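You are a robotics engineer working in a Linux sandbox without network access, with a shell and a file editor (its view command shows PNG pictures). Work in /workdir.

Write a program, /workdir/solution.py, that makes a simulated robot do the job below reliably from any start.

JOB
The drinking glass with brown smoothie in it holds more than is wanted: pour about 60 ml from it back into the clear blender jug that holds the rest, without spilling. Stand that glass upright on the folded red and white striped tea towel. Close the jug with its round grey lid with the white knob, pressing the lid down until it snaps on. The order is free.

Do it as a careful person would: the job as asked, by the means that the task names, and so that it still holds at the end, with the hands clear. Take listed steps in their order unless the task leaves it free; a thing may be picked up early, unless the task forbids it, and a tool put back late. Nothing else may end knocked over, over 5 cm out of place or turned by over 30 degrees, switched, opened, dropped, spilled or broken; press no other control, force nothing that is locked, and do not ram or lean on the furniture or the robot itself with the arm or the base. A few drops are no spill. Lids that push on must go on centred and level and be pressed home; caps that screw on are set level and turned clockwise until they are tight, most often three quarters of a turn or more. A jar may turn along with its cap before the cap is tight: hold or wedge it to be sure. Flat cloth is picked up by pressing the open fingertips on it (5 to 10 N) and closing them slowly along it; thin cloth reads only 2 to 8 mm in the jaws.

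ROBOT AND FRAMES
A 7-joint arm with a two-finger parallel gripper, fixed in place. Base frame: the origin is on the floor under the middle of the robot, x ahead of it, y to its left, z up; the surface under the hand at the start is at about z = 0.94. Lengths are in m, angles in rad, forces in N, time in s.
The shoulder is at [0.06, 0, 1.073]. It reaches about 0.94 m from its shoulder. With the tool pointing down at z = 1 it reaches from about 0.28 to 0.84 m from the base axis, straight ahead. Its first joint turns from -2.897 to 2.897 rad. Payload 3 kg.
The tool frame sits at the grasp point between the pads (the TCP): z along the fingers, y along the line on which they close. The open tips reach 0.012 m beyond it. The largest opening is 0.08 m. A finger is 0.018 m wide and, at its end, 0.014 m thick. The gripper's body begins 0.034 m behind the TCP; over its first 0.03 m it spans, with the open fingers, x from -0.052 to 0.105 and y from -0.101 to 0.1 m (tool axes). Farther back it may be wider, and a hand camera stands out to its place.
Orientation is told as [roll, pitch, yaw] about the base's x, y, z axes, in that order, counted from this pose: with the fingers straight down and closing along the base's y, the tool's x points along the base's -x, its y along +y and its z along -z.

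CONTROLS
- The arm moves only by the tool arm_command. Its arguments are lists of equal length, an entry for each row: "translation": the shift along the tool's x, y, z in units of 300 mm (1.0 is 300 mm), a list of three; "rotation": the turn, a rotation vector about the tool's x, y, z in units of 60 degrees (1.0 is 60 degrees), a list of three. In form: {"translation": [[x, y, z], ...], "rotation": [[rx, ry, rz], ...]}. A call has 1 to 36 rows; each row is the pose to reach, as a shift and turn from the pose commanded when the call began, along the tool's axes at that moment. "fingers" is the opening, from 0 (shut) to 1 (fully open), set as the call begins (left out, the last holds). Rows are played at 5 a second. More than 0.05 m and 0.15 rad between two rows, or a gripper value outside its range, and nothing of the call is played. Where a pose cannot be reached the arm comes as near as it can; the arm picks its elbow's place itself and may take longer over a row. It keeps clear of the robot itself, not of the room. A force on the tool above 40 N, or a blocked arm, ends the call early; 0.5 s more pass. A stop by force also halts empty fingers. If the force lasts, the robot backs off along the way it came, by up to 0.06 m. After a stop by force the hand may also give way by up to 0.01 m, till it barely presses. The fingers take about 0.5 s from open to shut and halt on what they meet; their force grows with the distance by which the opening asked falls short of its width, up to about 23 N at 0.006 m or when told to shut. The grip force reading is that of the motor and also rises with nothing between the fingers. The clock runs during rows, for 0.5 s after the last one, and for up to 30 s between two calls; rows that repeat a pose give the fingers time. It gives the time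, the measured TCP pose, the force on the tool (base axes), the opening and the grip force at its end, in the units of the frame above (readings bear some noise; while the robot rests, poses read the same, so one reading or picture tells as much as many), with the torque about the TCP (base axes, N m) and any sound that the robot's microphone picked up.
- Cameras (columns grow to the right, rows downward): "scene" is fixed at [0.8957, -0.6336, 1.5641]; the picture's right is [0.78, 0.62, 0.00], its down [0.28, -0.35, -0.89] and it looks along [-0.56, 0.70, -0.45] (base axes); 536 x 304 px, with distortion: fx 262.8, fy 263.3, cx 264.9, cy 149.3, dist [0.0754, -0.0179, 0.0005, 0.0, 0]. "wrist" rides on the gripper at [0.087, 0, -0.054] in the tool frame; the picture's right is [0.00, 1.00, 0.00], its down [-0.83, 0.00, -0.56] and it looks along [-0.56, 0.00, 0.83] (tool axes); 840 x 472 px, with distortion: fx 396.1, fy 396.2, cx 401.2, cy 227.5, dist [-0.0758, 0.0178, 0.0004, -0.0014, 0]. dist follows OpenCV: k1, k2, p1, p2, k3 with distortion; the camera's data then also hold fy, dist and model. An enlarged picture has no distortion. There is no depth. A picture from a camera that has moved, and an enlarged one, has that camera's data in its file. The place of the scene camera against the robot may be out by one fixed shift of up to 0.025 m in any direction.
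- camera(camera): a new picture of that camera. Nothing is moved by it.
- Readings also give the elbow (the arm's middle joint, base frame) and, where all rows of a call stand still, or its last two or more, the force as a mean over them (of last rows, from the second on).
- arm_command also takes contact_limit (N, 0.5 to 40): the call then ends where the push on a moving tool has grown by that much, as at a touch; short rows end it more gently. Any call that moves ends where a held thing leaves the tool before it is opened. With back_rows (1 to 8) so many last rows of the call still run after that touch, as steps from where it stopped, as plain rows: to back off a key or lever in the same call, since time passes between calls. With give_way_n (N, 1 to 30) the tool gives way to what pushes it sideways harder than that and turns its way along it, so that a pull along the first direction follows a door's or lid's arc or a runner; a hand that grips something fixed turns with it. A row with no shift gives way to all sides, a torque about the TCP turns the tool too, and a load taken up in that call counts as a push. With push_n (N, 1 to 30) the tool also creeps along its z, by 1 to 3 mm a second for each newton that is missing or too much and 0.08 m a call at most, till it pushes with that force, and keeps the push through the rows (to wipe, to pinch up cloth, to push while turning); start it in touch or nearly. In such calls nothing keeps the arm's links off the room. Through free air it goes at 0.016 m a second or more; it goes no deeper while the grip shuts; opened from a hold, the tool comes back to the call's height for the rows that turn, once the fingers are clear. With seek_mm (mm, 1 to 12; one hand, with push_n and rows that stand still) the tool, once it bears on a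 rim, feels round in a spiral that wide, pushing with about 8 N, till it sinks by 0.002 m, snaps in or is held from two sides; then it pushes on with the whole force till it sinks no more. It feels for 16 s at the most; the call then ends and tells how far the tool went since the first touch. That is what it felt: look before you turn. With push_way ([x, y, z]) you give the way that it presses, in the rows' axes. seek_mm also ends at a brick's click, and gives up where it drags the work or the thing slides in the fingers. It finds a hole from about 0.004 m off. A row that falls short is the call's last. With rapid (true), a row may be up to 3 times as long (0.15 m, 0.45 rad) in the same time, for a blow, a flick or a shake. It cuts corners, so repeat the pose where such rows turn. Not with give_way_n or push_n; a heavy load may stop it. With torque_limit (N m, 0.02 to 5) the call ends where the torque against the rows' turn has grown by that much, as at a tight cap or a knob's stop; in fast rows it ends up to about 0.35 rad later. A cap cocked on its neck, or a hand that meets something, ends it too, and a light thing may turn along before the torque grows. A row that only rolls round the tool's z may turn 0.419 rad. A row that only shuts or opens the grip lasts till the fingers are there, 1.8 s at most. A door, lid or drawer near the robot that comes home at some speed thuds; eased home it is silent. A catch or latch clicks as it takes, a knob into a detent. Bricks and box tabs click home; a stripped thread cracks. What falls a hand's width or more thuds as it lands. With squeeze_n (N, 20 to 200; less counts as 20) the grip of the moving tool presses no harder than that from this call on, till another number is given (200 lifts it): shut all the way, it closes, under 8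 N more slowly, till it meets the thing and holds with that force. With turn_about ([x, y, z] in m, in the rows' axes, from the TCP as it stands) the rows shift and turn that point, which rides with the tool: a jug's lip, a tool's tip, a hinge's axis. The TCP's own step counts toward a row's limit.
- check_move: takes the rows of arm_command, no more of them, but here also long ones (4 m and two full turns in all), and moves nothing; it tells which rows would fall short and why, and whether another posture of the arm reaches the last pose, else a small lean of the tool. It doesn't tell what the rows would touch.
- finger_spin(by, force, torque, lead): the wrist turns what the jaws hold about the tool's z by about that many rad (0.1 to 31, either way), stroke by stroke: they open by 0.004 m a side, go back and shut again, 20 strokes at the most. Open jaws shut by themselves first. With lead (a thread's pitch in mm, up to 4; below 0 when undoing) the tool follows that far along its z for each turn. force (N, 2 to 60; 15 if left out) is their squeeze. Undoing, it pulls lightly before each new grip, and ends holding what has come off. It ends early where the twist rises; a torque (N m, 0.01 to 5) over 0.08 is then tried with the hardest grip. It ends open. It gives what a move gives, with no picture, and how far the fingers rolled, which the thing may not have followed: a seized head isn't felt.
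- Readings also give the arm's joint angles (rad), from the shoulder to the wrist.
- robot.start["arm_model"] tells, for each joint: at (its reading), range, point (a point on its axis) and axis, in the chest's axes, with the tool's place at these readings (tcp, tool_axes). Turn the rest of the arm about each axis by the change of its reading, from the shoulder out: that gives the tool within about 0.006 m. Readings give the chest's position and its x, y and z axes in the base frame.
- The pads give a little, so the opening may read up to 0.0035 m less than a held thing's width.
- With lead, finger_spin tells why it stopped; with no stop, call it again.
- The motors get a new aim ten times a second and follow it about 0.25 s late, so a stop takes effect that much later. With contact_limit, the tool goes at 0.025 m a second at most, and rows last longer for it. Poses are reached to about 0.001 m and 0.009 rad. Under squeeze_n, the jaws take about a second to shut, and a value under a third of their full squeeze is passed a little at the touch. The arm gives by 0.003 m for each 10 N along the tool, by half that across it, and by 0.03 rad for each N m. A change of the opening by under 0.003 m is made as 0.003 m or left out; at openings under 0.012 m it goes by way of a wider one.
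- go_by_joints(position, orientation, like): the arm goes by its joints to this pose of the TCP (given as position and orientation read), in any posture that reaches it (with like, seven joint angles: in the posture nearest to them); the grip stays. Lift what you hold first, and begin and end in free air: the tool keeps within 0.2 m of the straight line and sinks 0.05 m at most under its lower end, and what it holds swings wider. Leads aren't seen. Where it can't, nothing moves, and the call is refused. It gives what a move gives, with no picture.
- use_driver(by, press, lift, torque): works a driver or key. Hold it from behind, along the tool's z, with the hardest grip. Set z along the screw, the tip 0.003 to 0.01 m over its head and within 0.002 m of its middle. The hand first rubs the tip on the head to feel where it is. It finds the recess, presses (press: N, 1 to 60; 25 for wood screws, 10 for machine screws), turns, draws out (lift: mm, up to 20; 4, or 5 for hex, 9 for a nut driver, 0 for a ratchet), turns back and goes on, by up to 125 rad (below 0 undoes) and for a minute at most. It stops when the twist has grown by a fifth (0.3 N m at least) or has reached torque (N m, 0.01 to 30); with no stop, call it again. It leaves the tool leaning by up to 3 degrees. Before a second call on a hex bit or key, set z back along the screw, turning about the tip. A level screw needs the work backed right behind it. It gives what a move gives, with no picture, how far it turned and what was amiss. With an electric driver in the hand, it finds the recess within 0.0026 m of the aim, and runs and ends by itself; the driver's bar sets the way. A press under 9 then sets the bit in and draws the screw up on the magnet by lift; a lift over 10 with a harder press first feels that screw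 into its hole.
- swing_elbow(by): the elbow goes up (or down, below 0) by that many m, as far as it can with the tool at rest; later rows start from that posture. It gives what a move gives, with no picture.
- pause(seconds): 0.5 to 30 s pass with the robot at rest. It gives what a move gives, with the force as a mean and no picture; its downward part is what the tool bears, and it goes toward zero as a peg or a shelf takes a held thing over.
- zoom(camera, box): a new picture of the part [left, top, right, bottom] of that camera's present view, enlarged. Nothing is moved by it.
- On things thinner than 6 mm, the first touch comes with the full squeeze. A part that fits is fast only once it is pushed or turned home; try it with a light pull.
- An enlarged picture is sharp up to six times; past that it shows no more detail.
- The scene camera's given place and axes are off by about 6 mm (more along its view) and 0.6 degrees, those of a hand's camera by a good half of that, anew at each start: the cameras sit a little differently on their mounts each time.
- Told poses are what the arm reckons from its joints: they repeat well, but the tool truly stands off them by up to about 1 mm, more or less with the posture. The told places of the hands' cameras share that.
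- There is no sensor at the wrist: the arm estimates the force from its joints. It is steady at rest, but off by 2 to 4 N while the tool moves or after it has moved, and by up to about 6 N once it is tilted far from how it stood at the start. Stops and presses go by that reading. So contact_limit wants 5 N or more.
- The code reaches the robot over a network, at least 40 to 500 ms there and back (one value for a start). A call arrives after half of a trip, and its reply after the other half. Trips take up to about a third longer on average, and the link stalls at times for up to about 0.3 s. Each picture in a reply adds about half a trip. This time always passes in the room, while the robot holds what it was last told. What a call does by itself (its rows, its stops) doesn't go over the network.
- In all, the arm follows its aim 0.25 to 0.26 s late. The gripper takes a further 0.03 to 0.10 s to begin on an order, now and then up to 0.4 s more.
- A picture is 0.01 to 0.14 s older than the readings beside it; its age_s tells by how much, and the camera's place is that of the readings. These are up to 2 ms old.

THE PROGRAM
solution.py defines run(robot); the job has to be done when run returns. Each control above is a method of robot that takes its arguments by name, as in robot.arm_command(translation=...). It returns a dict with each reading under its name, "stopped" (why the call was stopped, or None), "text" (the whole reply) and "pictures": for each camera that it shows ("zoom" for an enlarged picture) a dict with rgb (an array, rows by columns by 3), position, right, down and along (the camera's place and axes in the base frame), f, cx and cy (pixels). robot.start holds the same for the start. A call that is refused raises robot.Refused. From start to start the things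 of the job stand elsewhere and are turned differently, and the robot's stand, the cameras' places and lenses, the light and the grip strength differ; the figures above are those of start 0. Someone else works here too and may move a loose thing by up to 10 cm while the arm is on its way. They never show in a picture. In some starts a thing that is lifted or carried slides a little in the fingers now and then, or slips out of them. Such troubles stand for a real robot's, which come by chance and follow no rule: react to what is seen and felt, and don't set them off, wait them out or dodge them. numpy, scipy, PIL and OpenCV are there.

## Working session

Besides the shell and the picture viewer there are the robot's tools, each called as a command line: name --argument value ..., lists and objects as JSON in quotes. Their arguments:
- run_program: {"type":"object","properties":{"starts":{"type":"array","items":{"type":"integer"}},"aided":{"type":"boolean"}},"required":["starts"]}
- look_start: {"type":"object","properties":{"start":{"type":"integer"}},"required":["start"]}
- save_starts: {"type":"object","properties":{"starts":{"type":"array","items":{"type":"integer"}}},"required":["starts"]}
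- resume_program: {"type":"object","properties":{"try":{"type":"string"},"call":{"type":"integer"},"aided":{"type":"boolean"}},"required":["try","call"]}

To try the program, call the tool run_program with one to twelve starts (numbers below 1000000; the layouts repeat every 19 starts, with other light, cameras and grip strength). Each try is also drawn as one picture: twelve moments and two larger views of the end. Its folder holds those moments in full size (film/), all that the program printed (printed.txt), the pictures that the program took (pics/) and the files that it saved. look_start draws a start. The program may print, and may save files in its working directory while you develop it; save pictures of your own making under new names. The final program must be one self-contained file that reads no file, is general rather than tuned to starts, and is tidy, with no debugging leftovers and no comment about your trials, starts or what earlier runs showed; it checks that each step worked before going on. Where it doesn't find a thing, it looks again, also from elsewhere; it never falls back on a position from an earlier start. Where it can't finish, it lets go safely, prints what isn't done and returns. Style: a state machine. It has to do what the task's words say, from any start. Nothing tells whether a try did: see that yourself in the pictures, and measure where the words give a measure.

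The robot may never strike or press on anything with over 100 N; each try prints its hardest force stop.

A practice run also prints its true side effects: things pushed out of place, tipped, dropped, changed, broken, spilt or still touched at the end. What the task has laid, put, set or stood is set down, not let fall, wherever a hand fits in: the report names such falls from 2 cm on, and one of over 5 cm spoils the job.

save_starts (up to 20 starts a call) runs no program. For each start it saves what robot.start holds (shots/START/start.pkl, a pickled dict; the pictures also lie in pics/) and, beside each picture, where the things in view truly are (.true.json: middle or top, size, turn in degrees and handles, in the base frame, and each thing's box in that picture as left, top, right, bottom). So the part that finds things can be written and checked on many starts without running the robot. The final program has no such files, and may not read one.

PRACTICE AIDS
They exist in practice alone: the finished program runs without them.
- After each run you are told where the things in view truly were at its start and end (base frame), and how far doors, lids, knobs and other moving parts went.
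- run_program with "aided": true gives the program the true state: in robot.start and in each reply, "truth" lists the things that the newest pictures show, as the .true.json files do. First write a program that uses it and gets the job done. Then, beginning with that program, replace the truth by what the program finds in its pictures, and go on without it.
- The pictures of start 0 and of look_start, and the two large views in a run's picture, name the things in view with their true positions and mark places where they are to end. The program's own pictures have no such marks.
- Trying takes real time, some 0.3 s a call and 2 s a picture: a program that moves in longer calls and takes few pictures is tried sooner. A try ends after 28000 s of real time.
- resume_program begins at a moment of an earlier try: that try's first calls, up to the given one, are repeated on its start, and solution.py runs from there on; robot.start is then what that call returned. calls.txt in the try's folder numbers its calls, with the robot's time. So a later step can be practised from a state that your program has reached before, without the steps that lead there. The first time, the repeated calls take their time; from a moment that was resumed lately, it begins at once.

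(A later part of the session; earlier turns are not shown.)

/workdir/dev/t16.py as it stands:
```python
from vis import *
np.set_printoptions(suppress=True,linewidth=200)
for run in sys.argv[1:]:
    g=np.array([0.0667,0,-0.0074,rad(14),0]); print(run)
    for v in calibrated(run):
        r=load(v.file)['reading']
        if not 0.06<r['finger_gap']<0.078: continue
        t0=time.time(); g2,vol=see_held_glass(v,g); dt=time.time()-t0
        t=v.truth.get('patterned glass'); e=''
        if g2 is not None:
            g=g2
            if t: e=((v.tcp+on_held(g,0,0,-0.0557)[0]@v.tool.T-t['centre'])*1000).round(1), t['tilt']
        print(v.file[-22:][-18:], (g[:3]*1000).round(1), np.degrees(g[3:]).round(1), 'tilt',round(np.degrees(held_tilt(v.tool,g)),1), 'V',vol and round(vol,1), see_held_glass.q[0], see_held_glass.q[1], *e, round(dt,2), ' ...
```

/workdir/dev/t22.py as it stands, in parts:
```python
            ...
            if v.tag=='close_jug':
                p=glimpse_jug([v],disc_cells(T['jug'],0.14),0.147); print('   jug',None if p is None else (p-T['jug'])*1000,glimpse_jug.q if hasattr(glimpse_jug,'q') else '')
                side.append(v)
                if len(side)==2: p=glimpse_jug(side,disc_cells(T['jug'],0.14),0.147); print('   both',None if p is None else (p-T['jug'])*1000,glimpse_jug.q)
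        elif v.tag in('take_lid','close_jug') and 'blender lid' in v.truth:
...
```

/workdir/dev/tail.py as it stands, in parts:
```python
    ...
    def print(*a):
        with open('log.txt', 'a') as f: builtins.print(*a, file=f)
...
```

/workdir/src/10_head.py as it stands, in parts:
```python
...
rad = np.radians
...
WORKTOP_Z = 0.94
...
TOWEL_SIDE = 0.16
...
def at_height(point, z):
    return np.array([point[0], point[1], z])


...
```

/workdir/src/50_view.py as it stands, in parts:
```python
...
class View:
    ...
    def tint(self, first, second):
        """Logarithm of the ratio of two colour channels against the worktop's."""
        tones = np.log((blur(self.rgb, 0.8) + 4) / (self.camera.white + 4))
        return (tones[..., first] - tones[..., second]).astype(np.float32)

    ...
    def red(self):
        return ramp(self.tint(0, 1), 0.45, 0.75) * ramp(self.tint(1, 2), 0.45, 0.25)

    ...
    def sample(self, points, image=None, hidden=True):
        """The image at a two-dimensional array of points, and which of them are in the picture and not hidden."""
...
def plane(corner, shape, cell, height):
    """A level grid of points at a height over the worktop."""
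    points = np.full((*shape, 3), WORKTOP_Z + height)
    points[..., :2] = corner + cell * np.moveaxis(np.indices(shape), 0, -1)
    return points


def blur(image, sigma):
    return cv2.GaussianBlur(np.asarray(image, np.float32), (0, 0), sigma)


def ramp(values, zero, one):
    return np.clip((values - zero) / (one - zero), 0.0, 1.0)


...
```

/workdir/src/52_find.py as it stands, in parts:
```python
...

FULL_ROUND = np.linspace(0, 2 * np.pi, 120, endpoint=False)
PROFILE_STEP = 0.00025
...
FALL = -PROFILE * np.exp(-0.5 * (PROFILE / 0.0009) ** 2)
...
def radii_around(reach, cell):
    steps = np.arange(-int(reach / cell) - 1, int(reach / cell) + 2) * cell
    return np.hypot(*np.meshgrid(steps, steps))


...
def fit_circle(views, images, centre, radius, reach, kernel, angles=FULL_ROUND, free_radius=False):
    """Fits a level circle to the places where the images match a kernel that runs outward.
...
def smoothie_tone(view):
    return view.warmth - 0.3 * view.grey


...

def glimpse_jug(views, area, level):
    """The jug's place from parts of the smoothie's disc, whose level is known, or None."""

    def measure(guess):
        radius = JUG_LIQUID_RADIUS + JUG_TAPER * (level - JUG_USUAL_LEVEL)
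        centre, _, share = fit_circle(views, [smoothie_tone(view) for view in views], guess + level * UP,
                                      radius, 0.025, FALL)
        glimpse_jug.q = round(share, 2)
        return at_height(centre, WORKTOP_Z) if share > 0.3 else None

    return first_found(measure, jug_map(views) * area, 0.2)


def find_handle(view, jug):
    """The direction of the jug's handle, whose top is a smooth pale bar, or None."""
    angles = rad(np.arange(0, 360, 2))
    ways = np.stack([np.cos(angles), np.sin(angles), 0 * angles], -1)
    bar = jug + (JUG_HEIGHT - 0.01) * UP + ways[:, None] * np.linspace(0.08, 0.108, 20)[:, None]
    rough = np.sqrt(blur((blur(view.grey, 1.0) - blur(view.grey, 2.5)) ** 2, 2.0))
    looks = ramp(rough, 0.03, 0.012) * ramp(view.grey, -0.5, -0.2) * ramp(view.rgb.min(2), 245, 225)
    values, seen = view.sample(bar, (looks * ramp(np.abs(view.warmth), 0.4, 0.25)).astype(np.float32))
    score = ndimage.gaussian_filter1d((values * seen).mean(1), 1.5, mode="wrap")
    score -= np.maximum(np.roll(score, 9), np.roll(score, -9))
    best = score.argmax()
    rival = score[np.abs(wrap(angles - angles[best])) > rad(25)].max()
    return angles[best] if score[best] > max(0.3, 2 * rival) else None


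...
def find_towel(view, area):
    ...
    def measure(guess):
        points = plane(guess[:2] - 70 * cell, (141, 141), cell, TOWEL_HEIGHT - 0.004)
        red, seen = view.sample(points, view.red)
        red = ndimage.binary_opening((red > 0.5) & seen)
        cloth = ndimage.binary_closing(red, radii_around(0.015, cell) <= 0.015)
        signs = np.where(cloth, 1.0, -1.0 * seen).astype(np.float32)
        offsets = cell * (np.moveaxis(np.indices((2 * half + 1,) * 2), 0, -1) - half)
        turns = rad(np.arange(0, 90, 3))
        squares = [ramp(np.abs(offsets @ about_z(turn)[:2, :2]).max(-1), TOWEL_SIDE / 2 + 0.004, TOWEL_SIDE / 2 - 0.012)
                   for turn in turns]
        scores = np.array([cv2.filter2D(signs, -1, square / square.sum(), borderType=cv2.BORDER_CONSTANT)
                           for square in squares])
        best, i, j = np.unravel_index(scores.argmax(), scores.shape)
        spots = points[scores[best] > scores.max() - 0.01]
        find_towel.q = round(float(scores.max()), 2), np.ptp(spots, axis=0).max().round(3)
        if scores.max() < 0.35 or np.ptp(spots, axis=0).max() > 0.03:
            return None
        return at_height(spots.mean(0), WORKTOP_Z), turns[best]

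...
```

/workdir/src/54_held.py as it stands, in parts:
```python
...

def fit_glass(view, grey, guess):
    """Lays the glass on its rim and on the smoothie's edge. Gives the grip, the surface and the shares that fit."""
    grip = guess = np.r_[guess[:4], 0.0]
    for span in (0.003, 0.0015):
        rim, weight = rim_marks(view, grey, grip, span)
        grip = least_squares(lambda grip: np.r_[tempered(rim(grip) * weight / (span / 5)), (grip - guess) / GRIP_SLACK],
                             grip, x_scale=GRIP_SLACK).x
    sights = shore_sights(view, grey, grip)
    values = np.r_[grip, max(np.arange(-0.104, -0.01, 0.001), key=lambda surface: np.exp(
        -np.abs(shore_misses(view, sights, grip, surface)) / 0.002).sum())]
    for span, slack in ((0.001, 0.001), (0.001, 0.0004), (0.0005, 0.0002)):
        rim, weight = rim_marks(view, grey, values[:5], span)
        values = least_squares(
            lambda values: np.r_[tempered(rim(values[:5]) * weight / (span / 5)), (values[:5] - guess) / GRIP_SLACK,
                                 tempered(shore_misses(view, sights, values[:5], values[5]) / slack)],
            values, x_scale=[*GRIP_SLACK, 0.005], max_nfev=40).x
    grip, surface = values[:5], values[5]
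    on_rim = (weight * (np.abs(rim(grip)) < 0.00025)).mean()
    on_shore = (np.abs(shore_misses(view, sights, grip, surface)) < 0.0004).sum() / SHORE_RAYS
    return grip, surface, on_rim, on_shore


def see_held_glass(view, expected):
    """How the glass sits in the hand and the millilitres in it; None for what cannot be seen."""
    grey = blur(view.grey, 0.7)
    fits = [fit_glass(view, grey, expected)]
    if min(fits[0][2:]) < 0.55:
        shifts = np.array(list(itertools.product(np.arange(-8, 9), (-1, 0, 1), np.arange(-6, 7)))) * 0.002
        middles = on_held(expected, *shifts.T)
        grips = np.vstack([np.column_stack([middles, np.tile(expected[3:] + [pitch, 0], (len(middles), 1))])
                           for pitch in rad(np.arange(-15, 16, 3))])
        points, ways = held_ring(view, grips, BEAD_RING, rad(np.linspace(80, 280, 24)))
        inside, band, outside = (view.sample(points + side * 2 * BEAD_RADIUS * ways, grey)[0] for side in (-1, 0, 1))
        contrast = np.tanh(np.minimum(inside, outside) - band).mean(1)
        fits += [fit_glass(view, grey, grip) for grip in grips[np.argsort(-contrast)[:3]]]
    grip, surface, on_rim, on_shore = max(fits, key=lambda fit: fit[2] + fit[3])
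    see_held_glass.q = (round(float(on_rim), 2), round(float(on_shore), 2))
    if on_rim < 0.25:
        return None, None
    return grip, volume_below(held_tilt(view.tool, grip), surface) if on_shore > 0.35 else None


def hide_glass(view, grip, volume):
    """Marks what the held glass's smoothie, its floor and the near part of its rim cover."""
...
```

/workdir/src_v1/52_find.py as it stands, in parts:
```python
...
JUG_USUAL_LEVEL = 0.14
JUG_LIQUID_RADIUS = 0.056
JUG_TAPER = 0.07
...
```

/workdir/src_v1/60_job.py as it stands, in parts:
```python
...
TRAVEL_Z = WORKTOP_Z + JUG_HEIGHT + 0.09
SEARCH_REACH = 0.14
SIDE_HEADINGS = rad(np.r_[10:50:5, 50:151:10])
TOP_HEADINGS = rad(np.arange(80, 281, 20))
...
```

View /workdir/pics/a.png

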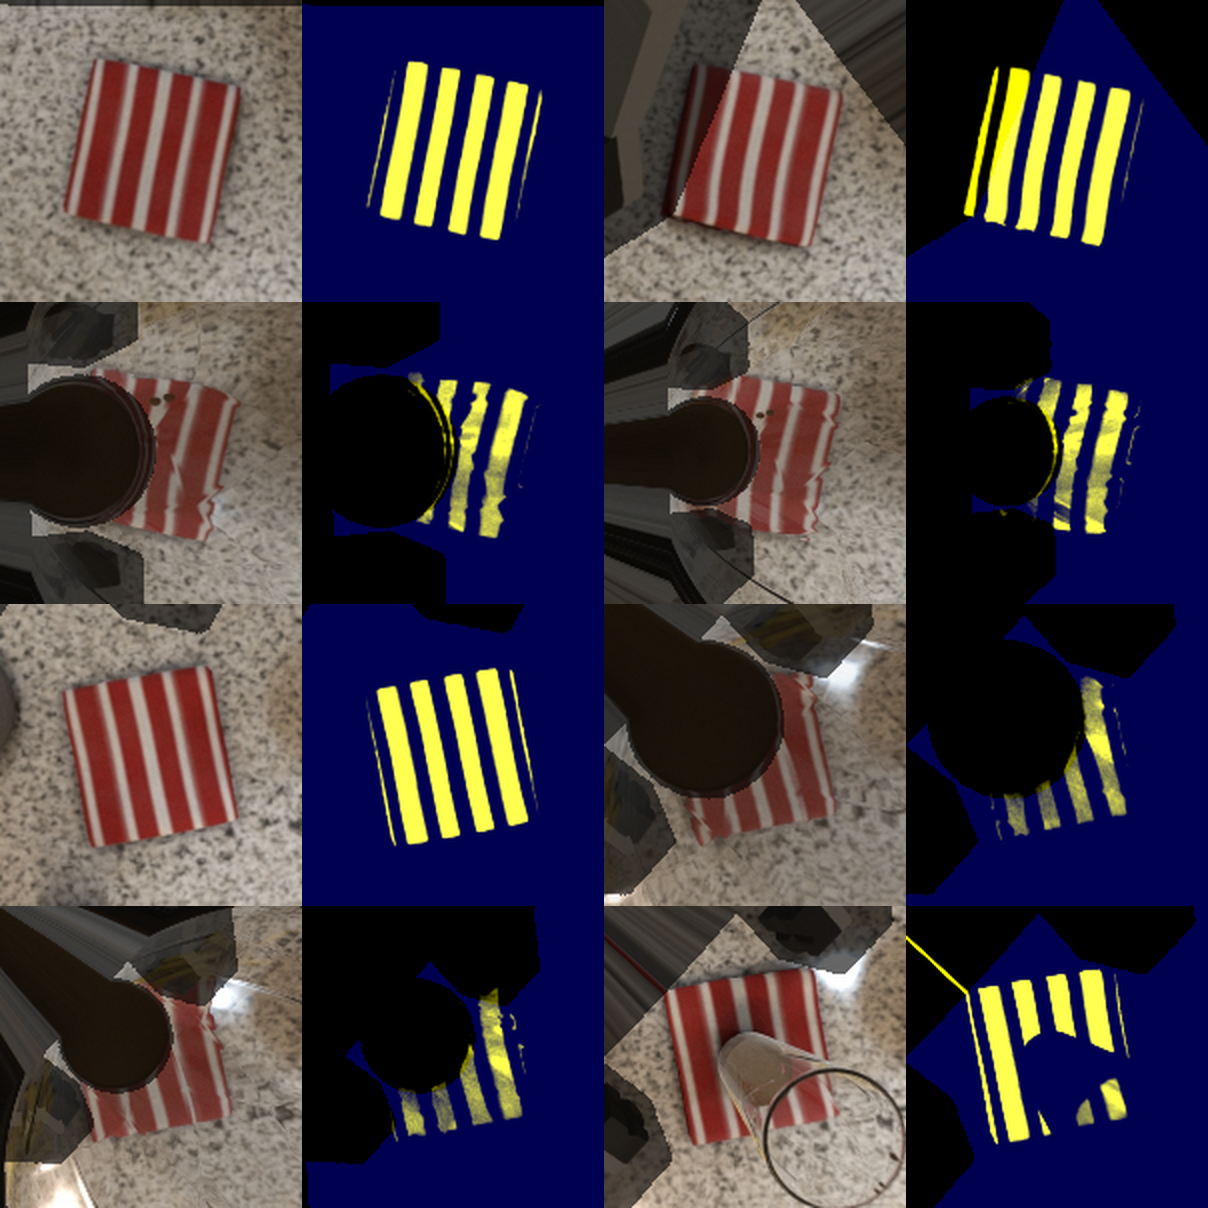

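View /workdir/pics/b.png

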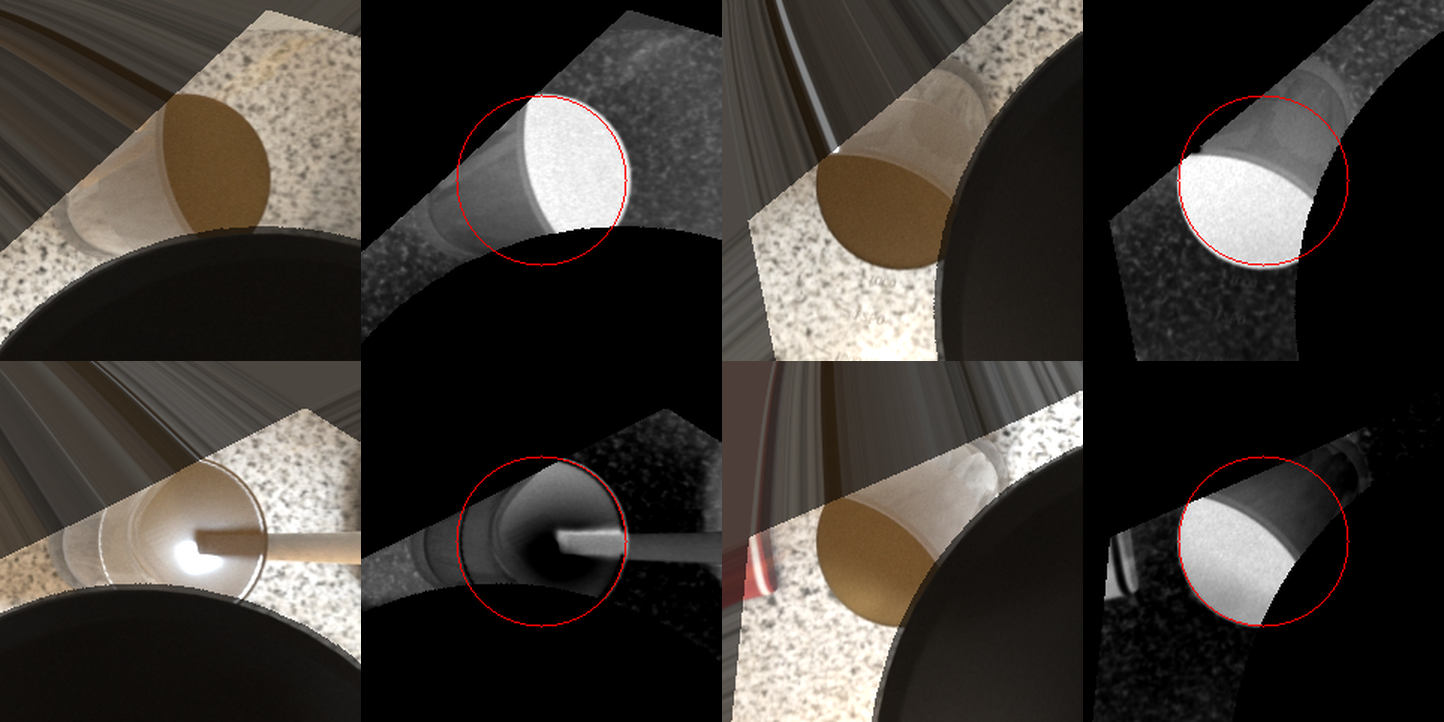

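```bash
cd /workdir; python3 - <<'EOF'
p='src/52_find.py'; s=open(p).read()
a=s.index('def glimpse_jug('); b=s.index('def find_handle')
s=s[:a]+'''def glimpse_jug(views, near, level):
    """The jug's place from arcs of the smoothie's edge, whose level is known, or None."""
    cell, radius = 0.002, JUG_LIQUID_RADIUS + JUG_TAPER * (level - JUG_USUAL_LEVEL)
    points = plane(near[:2] - 100 * cell, (201, 201), cell, level)
    radii = radii_around(radius + 0.006, cell)
    ring = np.exp(-0.5 * ((radii - radius) / 0.002) ** 2)
    votes = np.zeros(points.shape[:2])
    for view in views:
        brown, seen = view.sample(points, view.brown)
        rise = np.array(np.gradient(blur(brown, 1.0))) * ndimage.binary_erosion(seen, iterations=2)
        for part, outward in zip(rise / np.maximum(np.hypot(*rise), 0.15), np.gradient(radii / cell)):
            votes -= cv2.filter2D(part, -1, ring * outward / ring.sum(), borderType=cv2.BORDER_CONSTANT)
    votes *= np.linalg.norm(points[..., :2] - near[:2], axis=-1) < SEARCH_REACH
    guess, tones = points[np.unravel_index(votes.argmax(), votes.shape)], [smoothie_tone(view) for view in views]
    centre, _, share = fit_circle(views, tones, guess, radius, 0.005, FALL)
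    if share > 0.35:
        centre, _, share = fit_circle(views, tones, centre, radius, 0.004, FALL, free_radius=True)
    glimpse_jug.q = round(share, 2), round(float(votes.max()), 2)
    return at_height(centre, WORKTOP_Z) if share > 0.25 and votes.max() > 0.17 else None


'''+s[b:]
s=s.replace("FULL_ROUND = np","SEARCH_REACH = 0.14\nFULL_ROUND = np")
s=s.replace("TOWEL_SIDE / 2 + 0.004, TOWEL_SIDE / 2 - 0.012","TOWEL_SIDE / 2 + 0.002, TOWEL_SIDE / 2 - 0.01")
s=s.replace("""        red = ndimage.binary_opening((red > 0.5) & seen)
        cloth = ndimage.binary_closing(red, radii_around(0.015, cell) <= 0.015)
""","""        cloth = ndimage.binary_closing((red > 0.5) & seen, radii_around(0.015, cell) <= 0.015)
""").replace("scores.max() < 0.35","scores.max() < 0.25")
open(p,'w').write(s)
p='src/50_view.py'; s=open(p).read()
s=s.replace("return ramp(self.tint(0, 1), 0.45, 0.75) * ramp(self.tint(1, 2), 0.45, 0.25)","return ramp(self.tint(0, 1) - 1.5 * np.abs(self.tint(1, 2)), 0.1, 0.25)")
open(p,'w').write(s)
p='src/54_held.py'; s=open(p).read()
s=s.replace("def fit_glass(view, grey, guess):","def fit_glass(view, grey, guess, rough_spans=(0.003, 0.0015)):").replace("for span in (0.003, 0.0015):\n        rim","for span in rough_spans:\n        rim")
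s=s.replace("fits = [fit_glass(view, grey, expected)]","fits = [fit_glass(view, grey, expected, ())]").replace("for grip in grips[np.argsort(-contrast)[:3]]]","for grip in (expected, *grips[np.argsort(-contrast)[:3]])]")
open(p,'w').write(s)
EOF
sed -i "s/glimpse_jug(\[v\],disc_cells(T\['jug'\],0.14),0.147)/glimpse_jug([v],T['jug'],0.1475)/; s/glimpse_jug(side,disc_cells(T\['jug'\],0.14),0.147)/glimpse_jug(side,T['jug'],0.1475)/" dev/t22.py
cat >> dev/t22.py <<'EOF'
        if v.tag=='pour' and abs(v.tool[2,2])>0.6:
            g,vol=see_held_glass(v,np.array([0.0667,0,-0.0074,rad(14),0])); hide_glass(v,g,vol or 80)
            p=glimpse_jug([v],T['jug'],0.141+(90-(vol or 80))*1e-4); print(name,'   jug',None if p is None else (p-T['jug'])*1000,glimpse_jug.q)
EOF
python3 dev/t22.py 012_start39 012_start41 | grep -v "lid"; python3 dev/t16.py 011_start38 012_start39 | cut -c1-110 | sed -n '1,7p;19,22p'
```

```text
002_survey.pkl towel (array([2.1, 2. ]), 81) (0.72, np.float64(0.006))
003_survey.pkl towel (array([0.5, 0.5]), 78) (0.96, np.float64(0.003))
004_survey.pkl towel (array([ 0. , -1.7]), 78) (0.96, np.float64(0.006))
005_survey.pkl towel (array([  3. , -13.1]), 75) (0.4, np.float64(0.006))
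006_survey.pkl towel (array([ 4.5, -2. ]), 78) (0.81, np.float64(0.006))
007_survey.pkl towel None None
008_survey.pkl towel None None
009_survey.pkl towel None (0.12, np.float64(0.093))
015_pour.pkl    jug [ 1.1 -0.9  0. ] (0.55, 0.7)
017_pour.pkl    jug [1.2 0.7 0. ] (0.58, 0.72)
019_pour.pkl    jug [1.2 0.2 0. ] (0.61, 0.72)
021_pour.pkl    jug [1.4 0.3 0. ] (0.61, 0.73)
023_pour.pkl    jug [1.3 0.3 0. ] (0.59, 0.72)
025_stand_glass.pkl towel (array([ 0.5, -3. ]), 78) (0.47, np.float64(0.006))
027_stand_glass.pkl towel (array([-0.5, -3.4]), 78) (0.47, np.float64(0.009))
029_stand_glass.pkl towel None (0.19, np.float64(0.012))
031_stand_glass.pkl towel (array([ 0.5, -4.5]), 78) (0.57, np.float64(0.003))
037_close_jug.pkl [-1.2  1.1 18.9] [89.3 -1.2] 0.85
   jug [-0.7  2.8  0. ] (0.35, 0.32)
038_close_jug.pkl [-1.2  0.5 19. ] [89.6 -1.4] 0.86
   jug [ 2.3 -0.5  0. ] (0.35, 0.35)
   both None (0.24, 0.58)
039_close_jug.pkl [-1.3  1.  18.7] [89.7 -1.2] 0.91
   jug None (0.1, 0.14)
002_survey.pkl towel (array([-4. ,  1.8]), 9) (0.96, np.float64(0.006))
003_survey.pkl towel (array([-3.5, -0.5]), 9) (0.95, np.float64(0.003))
004_survey.pkl towel (array([-4. , -3.2]), 9) (0.95, np.float64(0.006))
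005_survey.pkl towel (array([ -6. , -12.1]), 12) (0.51, np.float64(0.006))
006_survey.pkl towel (array([ 0.8, -7. ]), 9) (0.91, np.float64(0.006))
007_survey.pkl towel (array([ 1.5, -0.5]), 9) (0.95, np.float64(0.003))
008_survey.pkl towel None None
009_survey.pkl towel (array([1. , 6.1]), 12) (0.43, np.float64(0.006))
015_pour.pkl    jug [-0.1 -1.4  0. ] (0.52, 0.47)
017_pour.pkl    jug [ 0.  -0.4  0. ] (0.59, 0.59)
019_stand_glass.pkl towel (array([-1.9, -6. ]), 12) (0.39, np.float64(0.006))
021_stand_glass.pkl towel (array([-2.1, -7.4]), 12) (0.37, np.float64(0.009))
023_stand_glass.pkl towel None (0.09, np.float64(0.012))
025_stand_glass.pkl towel (array([-3.5, -5.5]), 9) (0.48, np.float64(0.003))
031_close_jug.pkl [ 0.9  0.9 19.1] [89.2  0.7] 0.79
   jug None (0.09, 0.14)
032_close_jug.pkl [ 1.2  0.2 18.5] [88.7  0.1] 0.72
   jug [ 0.3 -0.4  0. ] (0.3, 0.27)
   both [-0.2  0.6  0. ] (0.62, 0.36)
033_close_jug.pkl [ 1.2  0.5 18.8] [89.5  0.5] 0.76
   jug None (0.02, 0.01)
011_start38
012_take_glass.pkl [67.9 -0.2 -6.9] [14.2 -0.1] tilt 0.3 V 92.9 0.61 0.76 [-0.7 -0.3  0.6] 0 0.4 
013_take_glass.pkl [68.  -0.2 -7.1] [14.  -0.1] tilt 0.2 V 92.4 0.61 0.59 [-1.   0.4  0.7] 0 0.39 
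art38/014_pour.pkl [69.3 -0.  -3.3] [13.2 -0. ] tilt 0.4 V 92.7 0.77 0.78 [0.3 0.3 0.5] 1 2.07 
art38/015_pour.pkl [75.6  0.8  1.6] [10.2  0.3] tilt 46.6 V 88.7 0.87 0.39 [0.5 1.2 1.1] 46 3.94 
art38/016_pour.pkl [77.7  0.5  4.2] [8.2 0.1] tilt 2.4 V None 0.76 0.1 [ 0.4 -0.2  1.2] 2 4.0 
012_start39
art39/023_pour.pkl [67.6  1.  -7.1] [13.8 -0.1] tilt 45.2 V 17.9 0.8 0.74 [ 1.5 -0.2  1. ] 45 0.2 
art39/024_pour.pkl [67.   1.2 -6.9] [15.5  0. ] tilt 2.3 V 3.0 0.7 0.53 [ 0.7  0.7 -0.1] 1 2.77 
25_stand_glass.pkl [67.3  0.9 -6.4] [14.1  0.1] tilt 0.3 V 11.1 0.76 0.69 [0.3 0.2 0.3] 0 2.16 
27_stand_glass.pkl [67.4  1.1 -6.9] [14.1  0.1] tilt 0.3 V 10.7 0.79 0.71 [ 0.7 -0.3  0.4] 0 0.17 
```

```bash
cd /workdir && ls -la . src dev && cat dev/build.sh && cat src/10_head.py src/20_kin.py src/30_plan.py
```

```text
.:
total 104
drwxr-xr-x  9 agent agent  4096 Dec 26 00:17 .
drwxr-xr-x 22 root  root   4096 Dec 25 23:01 ..
drwxr-xr-x  2 agent agent  4096 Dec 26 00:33 dev
drwxr-xr-x  2 agent agent  4096 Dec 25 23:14 pics
drwxr-xr-x 35 agent agent  4096 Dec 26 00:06 runs
drwxr-xr-x 21 agent agent  4096 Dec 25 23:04 shots
-rw-r--r--  1 agent agent 66474 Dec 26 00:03 solution.py
drwxr-xr-x  2 agent agent  4096 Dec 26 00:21 src
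drwxr-xr-x  2 agent agent  4096 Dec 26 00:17 src_v1
drwxr-xr-x  3 agent agent  4096 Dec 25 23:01 start0

dev:
total 176
drwxr-xr-x 2 agent agent 4096 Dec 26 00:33 .
drwxr-xr-x 9 agent agent 4096 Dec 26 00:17 ..
-rw-r--r-- 1 agent agent 4084 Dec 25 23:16 base.py
-rw-r--r-- 1 agent agent  386 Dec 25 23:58 build.sh
-rw-r--r-- 1 agent agent  367 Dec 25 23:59 cal.py
-rw-r--r-- 1 agent agent 1248 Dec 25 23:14 cam0.py
-rw-r--r-- 1 agent agent 2009 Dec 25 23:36 collect.py
-rw-r--r-- 1 agent agent 1999 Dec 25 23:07 ex1.py
-rw-r--r-- 1 agent agent 1748 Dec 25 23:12 ex2.py
-rw-r--r-- 1 agent agent 1243 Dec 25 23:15 ex3.py
-rw-r--r-- 1 agent agent 2447 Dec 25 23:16 ex4.py
-rw-r--r-- 1 agent agent 2811 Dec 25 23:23 ex5.py
-rw-r--r-- 1 agent agent 2284 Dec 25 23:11 kin.py
-rw-r--r-- 1 agent agent 1527 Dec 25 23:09 kin0.py
-rw-r--r-- 1 agent agent 1607 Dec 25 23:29 log.py
-rw-r--r-- 1 agent agent  697 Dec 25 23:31 lp.py
-rw-r--r-- 1 agent agent  585 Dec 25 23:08 mont.py
-rw-r--r-- 1 agent agent 3716 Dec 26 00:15 mounts.pkl
-rw-r--r-- 1 agent agent  431 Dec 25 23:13 pk.py
-rw-r--r-- 1 agent agent  742 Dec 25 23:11 t1.py
-rw-r--r-- 1 agent agent  870 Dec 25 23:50 t10.py
-rw-r--r-- 1 agent agent 2277 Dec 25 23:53 t11.py
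-rw-r--r-- 1 agent agent  899 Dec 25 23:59 t12.py
-rw-r--r-- 1 agent agent  742 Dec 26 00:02 t13.py
-rw-r--r-- 1 agent agent  290 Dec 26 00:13 t14.py
-rw-r--r-- 1 agent agent  724 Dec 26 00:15 t15.py
-rw-r--r-- 1 agent agent  781 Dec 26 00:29 t16.py
-rw-r--r-- 1 agent agent  962 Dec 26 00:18 t17.py
-rw-r--r-- 1 agent agent 1524 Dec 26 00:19 t18.py
-rw-r--r-- 1 agent agent 1788 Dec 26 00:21 t19.py
-rw-r--r-- 1 agent agent 2756 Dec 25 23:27 t2.py
-rw-r--r-- 1 agent agent 1378 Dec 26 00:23 t20.py
-rw-r--r-- 1 agent agent  671 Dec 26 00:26 t21.py
-rw-r--r-- 1 agent agent 2074 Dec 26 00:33 t22.py
-rw-r--r-- 1 agent agent 1164 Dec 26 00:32 t23.py
-rw-r--r-- 1 agent agent 1000 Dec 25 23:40 t3.py
-rw-r--r-- 1 agent agent  186 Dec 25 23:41 t4.py
-rw-r--r-- 1 agent agent  893 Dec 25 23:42 t5.py
-rw-r--r-- 1 agent agent  748 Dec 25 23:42 t6.py
-rw-r--r-- 1 agent agent  952 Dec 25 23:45 t7.py
-rw-r--r-- 1 agent agent  458 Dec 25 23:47 t8.py
-rw-r--r-- 1 agent agent  752 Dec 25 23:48 t9.py
-rw-r--r-- 1 agent agent  765 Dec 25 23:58 tail.py
-rw-r--r-- 1 agent agent 1658 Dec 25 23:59 vis.py

src:
total 92
drwxr-xr-x 2 agent agent  4096 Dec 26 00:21 .
drwxr-xr-x 9 agent agent  4096 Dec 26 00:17 ..
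-rw-r--r-- 1 agent agent  1961 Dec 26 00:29 10_head.py
-rw-r--r-- 1 agent agent  6136 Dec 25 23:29 20_kin.py
-rw-r--r-- 1 agent agent  3250 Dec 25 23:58 30_plan.py
-rw-r--r-- 1 agent agent  5338 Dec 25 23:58 40_arm.py
-rw-r--r-- 1 agent agent 10068 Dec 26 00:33 50_view.py
-rw-r--r-- 1 agent agent 11260 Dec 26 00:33 52_find.py
-rw-r--r-- 1 agent agent 10450 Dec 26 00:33 54_held.py
-rw-r--r-- 1 agent agent  3664 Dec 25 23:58 58_room.py
-rw-r--r-- 1 agent agent 16604 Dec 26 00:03 60_job.py
cd /workdir; python3 - "$@" <<'PY'
import glob, sys
parts=[open(f).read().strip('\n') for f in sorted(glob.glob('src/*.py'))]
if 'final' not in sys.argv: parts+=[open('dev/log.py').read(), open('dev/tail.py').read()]
open('solution.py','w').write('\n\n\n'.join(parts)+'\n')
PY
python3 -m pyflakes solution.py 2>/dev/null || python3 -c "import ast;ast.parse(open('solution.py').read())"
"""Pour about 60 ml of smoothie from the glass back into the blender jug, stand
the glass on the striped tea towel and press the lid onto the jug.

The job runs as a state machine (class Job). Everything is found with the hand's
camera, whose mounting is calibrated on the speckled worktop. The glass is held
from the side and tipped forward; the camera looks into it and reads the level.

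A hand pose is [x, y, z, heading, dip]: the fingers point along the heading and
dip below the horizontal, close sideways, and the camera is on top.
"""
import itertools

import cv2
import numpy as np
from scipy import ndimage
from scipy.optimize import brentq, least_squares
from scipy.spatial.transform import Rotation

rad = np.radians
UP = np.array([0.0, 0.0, 1.0])

WANTED_ML = 60.0
WORKTOP_Z = 0.94

# The things of the job (m); heights count from their feet.
GLASS_HEIGHT = 0.114
GLASS_FOOT_RADIUS = 0.0315
GLASS_RIM_RADIUS = 0.0418
BEAD_RING = 0.0405  # the middle line of the round bead that forms the rim
BEAD_RADIUS = 0.0013
GLASS_DEPTH = 0.1036  # from that line to the floor
BORE_AT_RIM = 0.0392
BORE_TAPER = 0.0903
JUG_HEIGHT = 0.245
JUG_RADIUS = 0.066
JUG_SPOUT_REACH = 0.080
JUG_HANDLE_REACH = 0.125
JUG_USUAL_LEVEL = 0.14
JUG_LIQUID_RADIUS = 0.056  # at that level
JUG_TAPER = 0.07
LID_RADIUS = 0.069
LID_EDGE_HEIGHT = 0.0175
LID_DISC_HEIGHT = 0.023
LID_HEIGHT = 0.049
LID_PLUG = 0.010
KNOB_RADIUS = 0.0215
TOWEL_SIDE = 0.16
TOWEL_HEIGHT = 0.017


class Trouble(Exception):
    """A step did not work out."""


def heading_vector(angle):
    return np.array([np.cos(angle), np.sin(angle), 0.0])


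def unit(vectors):
    return vectors / np.linalg.norm(vectors, axis=-1, keepdims=True)


def wrap(angle):
    return (angle + np.pi) % (2 * np.pi) - np.pi


def at_height(point, z):
    return np.array([point[0], point[1], z])


def apart(a, b):
    """Distance between two places, seen from above."""
    return float(np.hypot(a[0] - b[0], a[1] - b[1]))


# ---------------------------------------------------------------- the arm's geometry

SHOULDER = np.array([0.06, 0.0, 1.073])
UPPER_ARM = np.array([0.0825, 0.0, 0.316])
FOREARM = np.array([-0.0825, 0.0, 0.384])
WRIST_TO_TCP = np.array([-0.088, 0.0, 0.207])
JOINT_RANGE = np.array([[-2.862, 2.862], [-1.728, 1.728], [-2.862, 2.862], [0.5, 3.037],
                        [-2.862, 2.862], [-0.576, 3.124], [-3.648, 2.077]])
CAMERA_PLACE = np.array([0.087, 0.0, -0.054])
CAMERA_TILT = rad(34.2)
TOOL_DOWN = np.diag([-1.0, 1.0, -1.0])

# Balls (x, y, z, radius) that fill the hand and the links, each in its own frame.
HAND_BALLS = np.array(
    [[0, y, z, 0.025] for y in (-0.078, -0.04, 0, 0.04, 0.078) for z in (-0.058, -0.08)]
    + [[0, y, z, 0.013] for y in (-0.092, 0.092) for z in (-0.045, -0.092)]
    + [[0, y, z, 0.013] for y in (-0.052, 0.052) for z in (0.0, -0.022)]
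    + [[-0.039, y, -0.052, 0.013] for y in (-0.01, 0.01)]
    + [[0.09, 0, -0.064, 0.028], [0.055, 0, -0.09, 0.022], [0, 0, -0.128, 0.046],
       [0, 0.062, -0.128, 0.028], [0, -0.062, -0.128, 0.028], [0, 0, -0.17, 0.048], [0, 0, -0.21, 0.05]])
WRIST_BALLS = np.array([[0, 0, 0, 0.06], [0, 0.075, 0, 0.057], [0, 0.075, -0.08, 0.045],
                        [0, 0.065, -0.15, 0.045], [0, 0.01, -0.21, 0.062], [0, 0, -0.28, 0.062]])
UPPER_ARM_BALLS = np.array([[0.0825, 0.055, 0.316, 0.062], [0.0825, -0.055, 0.316, 0.062],
                            [0, 0, 0.25, 0.068], [0, 0, 0.17, 0.068]])
NOTHING_HELD = np.zeros((0, 4))


def matrices(*entries):
    stacked = np.stack(np.broadcast_arrays(*entries), -1).astype(float)
    return stacked.reshape(stacked.shape[:-1] + (3, 3))


def about_z(angle):
    c, s = np.cos(angle), np.sin(angle)
    return matrices(c, -s, 0, s, c, 0, 0, 0, 1)


def about_y(angle):
    c, s = np.cos(angle), np.sin(angle)
    return matrices(c, 0, s, 0, 1, 0, -s, 0, c)


def tool_axes(heading, dip):
    ch, sh, cd, sd = np.cos(heading), np.sin(heading), np.cos(dip), np.sin(dip)
    return matrices(ch * sd, sh, ch * cd, sh * sd, -ch, sh * cd, cd, 0, -sd)


def hand_pose(position, heading, dip):
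    return np.array([*position, heading, dip])


def pose_with(point, place, heading, dip):
    """The hand pose that brings a point of the tool frame to a place."""
    return hand_pose(place - tool_axes(heading, dip) @ point, heading, dip)


def camera_pose(target, heading, slope, distance):
    """The hand pose whose camera looks at a target, down by the slope."""
    sight = np.cos(slope) * heading_vector(heading) - np.sin(slope) * UP
    return pose_with(CAMERA_PLACE, target - distance * sight, heading, slope - CAMERA_TILT)


def azimuth(point):
    return np.arctan2(point[..., 1] - SHOULDER[1], point[..., 0] - SHOULDER[0])


def to_polar(pose):
    """Hand poses as [reach, azimuth, z, heading against the azimuth, dip]."""
    angle = azimuth(pose)
    reach = np.hypot(pose[..., 0] - SHOULDER[0], pose[..., 1] - SHOULDER[1])
    return np.stack([reach, angle, pose[..., 2], pose[..., 3] - angle, pose[..., 4]], -1)


def from_polar(polar):
    reach, angle, z, heading, dip = np.moveaxis(np.asarray(polar, float), -1, 0)
    return np.stack([SHOULDER[0] + reach * np.cos(angle), SHOULDER[1] + reach * np.sin(angle),
                     z, heading + angle, dip], -1)


def between(start, end, shares):
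    """Poses on the way from start to end, swinging round the robot's base."""
    a, b = to_polar(start)[..., None, :], to_polar(end)[..., None, :]
    return from_polar(a + (b - a) * np.asarray(shares)[:, None])


def effort(start, end, step, turn):
    """The number of steps of that size between poses."""
    change = end - start
    return np.maximum(np.linalg.norm(change[..., :3], axis=-1) / step,
                      np.linalg.norm(change[..., 3:], axis=-1) / turn)


class Links:
    """Places and axes of the links for a batch of joint angles."""

    def __init__(self, joints):
        q = joints.T
        first = about_z(q[0])
        second = first @ about_y(q[1])
        self.upper = second @ about_z(q[2])
        fourth = self.upper @ about_y(q[3])
        self.fore = fourth @ about_z(q[4])
        sixth = self.fore @ about_y(q[5])
        self.tool = sixth @ about_z(q[6])
        self.elbow = SHOULDER + self.upper @ UPPER_ARM
        self.wrist = self.elbow + fourth @ FOREARM
        self.tcp = self.wrist + sixth @ WRIST_TO_TCP
        self.axes = np.stack([first[..., 2], first[..., 1], second[..., 2], self.upper[..., 1],
                              fourth[..., 2], self.fore[..., 1], sixth[..., 2]], 1)

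    def jacobian(self):
        shoulder = np.broadcast_to(SHOULDER, self.tcp.shape)
        pivots = np.stack([shoulder] * 3 + [self.elbow, self.wrist, self.wrist, self.tcp], 1)
        levers = np.cross(self.axes, self.tcp[:, None] - pivots)
        return np.concatenate([levers, self.axes], 2).transpose(0, 2, 1)

    def miss(self, poses):
        """Shift and turn that are left to the poses."""
        goal = tool_axes(poses[:, 3], poses[:, 4])
        turn = 0.5 * np.cross(self.tool, goal, axis=1).sum(2)
        return np.hstack([poses[:, :3] - self.tcp, turn])

    def balls(self, held):
        """Centres and radii of the balls: the held thing's, the hand's, then the links'."""
        parts = [(np.vstack([held, HAND_BALLS]), self.tcp, self.tool),
                 (WRIST_BALLS, self.wrist, self.fore), (UPPER_ARM_BALLS, SHOULDER[None], self.upper)]
        centres = [origin[:, None] + balls[:, :3] @ axes.transpose(0, 2, 1) for balls, origin, axes in parts]
        return np.concatenate(centres, 1), np.concatenate([part[0][:, 3] for part in parts])


def follow(joints, poses):
    """Joint angles after a small step to the poses, by the least joint motion."""
    for _ in range(2):
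        links = Links(joints)
        jacobian = links.jacobian()
        gram = jacobian @ jacobian.transpose(0, 2, 1) + 2e-5 * np.eye(6)
        change = (jacobian.transpose(0, 2, 1) @ np.linalg.solve(gram, links.miss(poses)[..., None]))[..., 0]
        joints = np.clip(joints + np.clip(change, -0.4, 0.4), JOINT_RANGE[:, 0], JOINT_RANGE[:, 1])
    return joints


# ---------------------------------------------------------------- obstacles and routes

CELL = 0.005
MAP_CORNER = np.array([-0.25, -0.95])
MAP_SHAPE = (280, 380)
MAP_POINTS = MAP_CORNER + CELL * np.moveaxis(np.indices(MAP_SHAPE), 0, -1)
OUT_OF_REACH = 1000.0
COLLISION = 100.0


def disc_cells(centre, radius):
    return np.linalg.norm(MAP_POINTS - centre[:2], axis=-1) <= radius


class Obstacle:
    """Cells of the map that are taken up to a height, and the room to leave them."""

    def __init__(self, cells, height, margin, weight=1.0, hand_only=False):
        self.distance = ndimage.distance_transform_edt(~cells) * CELL if cells.any() else np.ones(MAP_SHAPE)
        self.top, self.margin, self.weight, self.hand_only = WORKTOP_Z + height, margin, weight, hand_only

    def cost(self, cells, heights, radii):
        gap = np.hypot(self.distance[cells], np.maximum(heights - self.top, 0.0)) - radii
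        if self.hand_only:
            gap = gap[:, :-len(WRIST_BALLS) - len(UPPER_ARM_BALLS)]
        gap = gap.min(1)
        near = np.maximum(1 - gap / self.margin, 0.0)
        return self.weight * (10 * near ** 2 + COLLISION * (gap < 0))


def route_costs(joints, routes, obstacles, held=NOTHING_HELD, aimed_at=(), last_legs=0):
    """Plays a batch of routes (route, key pose, pose) on the arm's model and rates them.

    The obstacles aimed_at count on all but the last legs.
    """
    count, keys = routes.shape[:2]
    joints = np.tile(joints, (count, 1))
    crowding, strain, travel = np.zeros((3, count))
    failed = np.zeros(count, bool)
    for leg in range(keys - 1):
        alive = np.flatnonzero(~failed)
        if not len(alive):
            break
        start, end = routes[alive, leg], routes[alive, leg + 1]
        steps = int(np.ceil(effort(start, end, 0.025, 0.1).max())) + 1
        present = [*obstacles, *(aimed_at if leg < keys - 1 - last_legs else ())]
        q = joints[alive]
        for poses in between(start, end, np.arange(1, steps + 1) / steps).transpose(1, 0, 2):
            before, q = q, follow(q, poses)
            links = Links(q)
            miss = links.miss(poses)
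            failed[alive] |= (np.abs(miss[:, :3]).max(1) > 0.002) | (np.abs(miss[:, 3:]).max(1) > 0.01)
            centres, radii = links.balls(held)
            index = np.clip(np.rint((centres[..., :2] - MAP_CORNER) / CELL), 0, np.array(MAP_SHAPE) - 1).astype(int)
            cells, heights = (index[..., 0], index[..., 1]), centres[..., 2]
            cost = sum(obstacle.cost(cells, heights, radii) for obstacle in present)
            lowest = (heights - radii)[:, -len(WRIST_BALLS) - len(UPPER_ARM_BALLS):].min(1) - WORKTOP_Z
            cost = cost + 10 * np.maximum(1 - lowest / 0.04, 0) ** 2 + COLLISION * (lowest < 0.005)
            crowding[alive] = np.maximum(crowding[alive], cost)
            slack = np.minimum(q - JOINT_RANGE[:, 0], JOINT_RANGE[:, 1] - q).min(1)
            strain[alive] = np.maximum(strain[alive], 6 * np.maximum(1 - slack / 0.25, 0) ** 2)
            travel[alive] += np.linalg.norm(q - before, axis=1) + 0.02 * cost / steps
        joints[alive] = q
    strain += np.maximum(np.abs(joints[:, 2]) - 1.0, 0)
    return crowding + strain + 0.25 * travel + OUT_OF_REACH * failed
```

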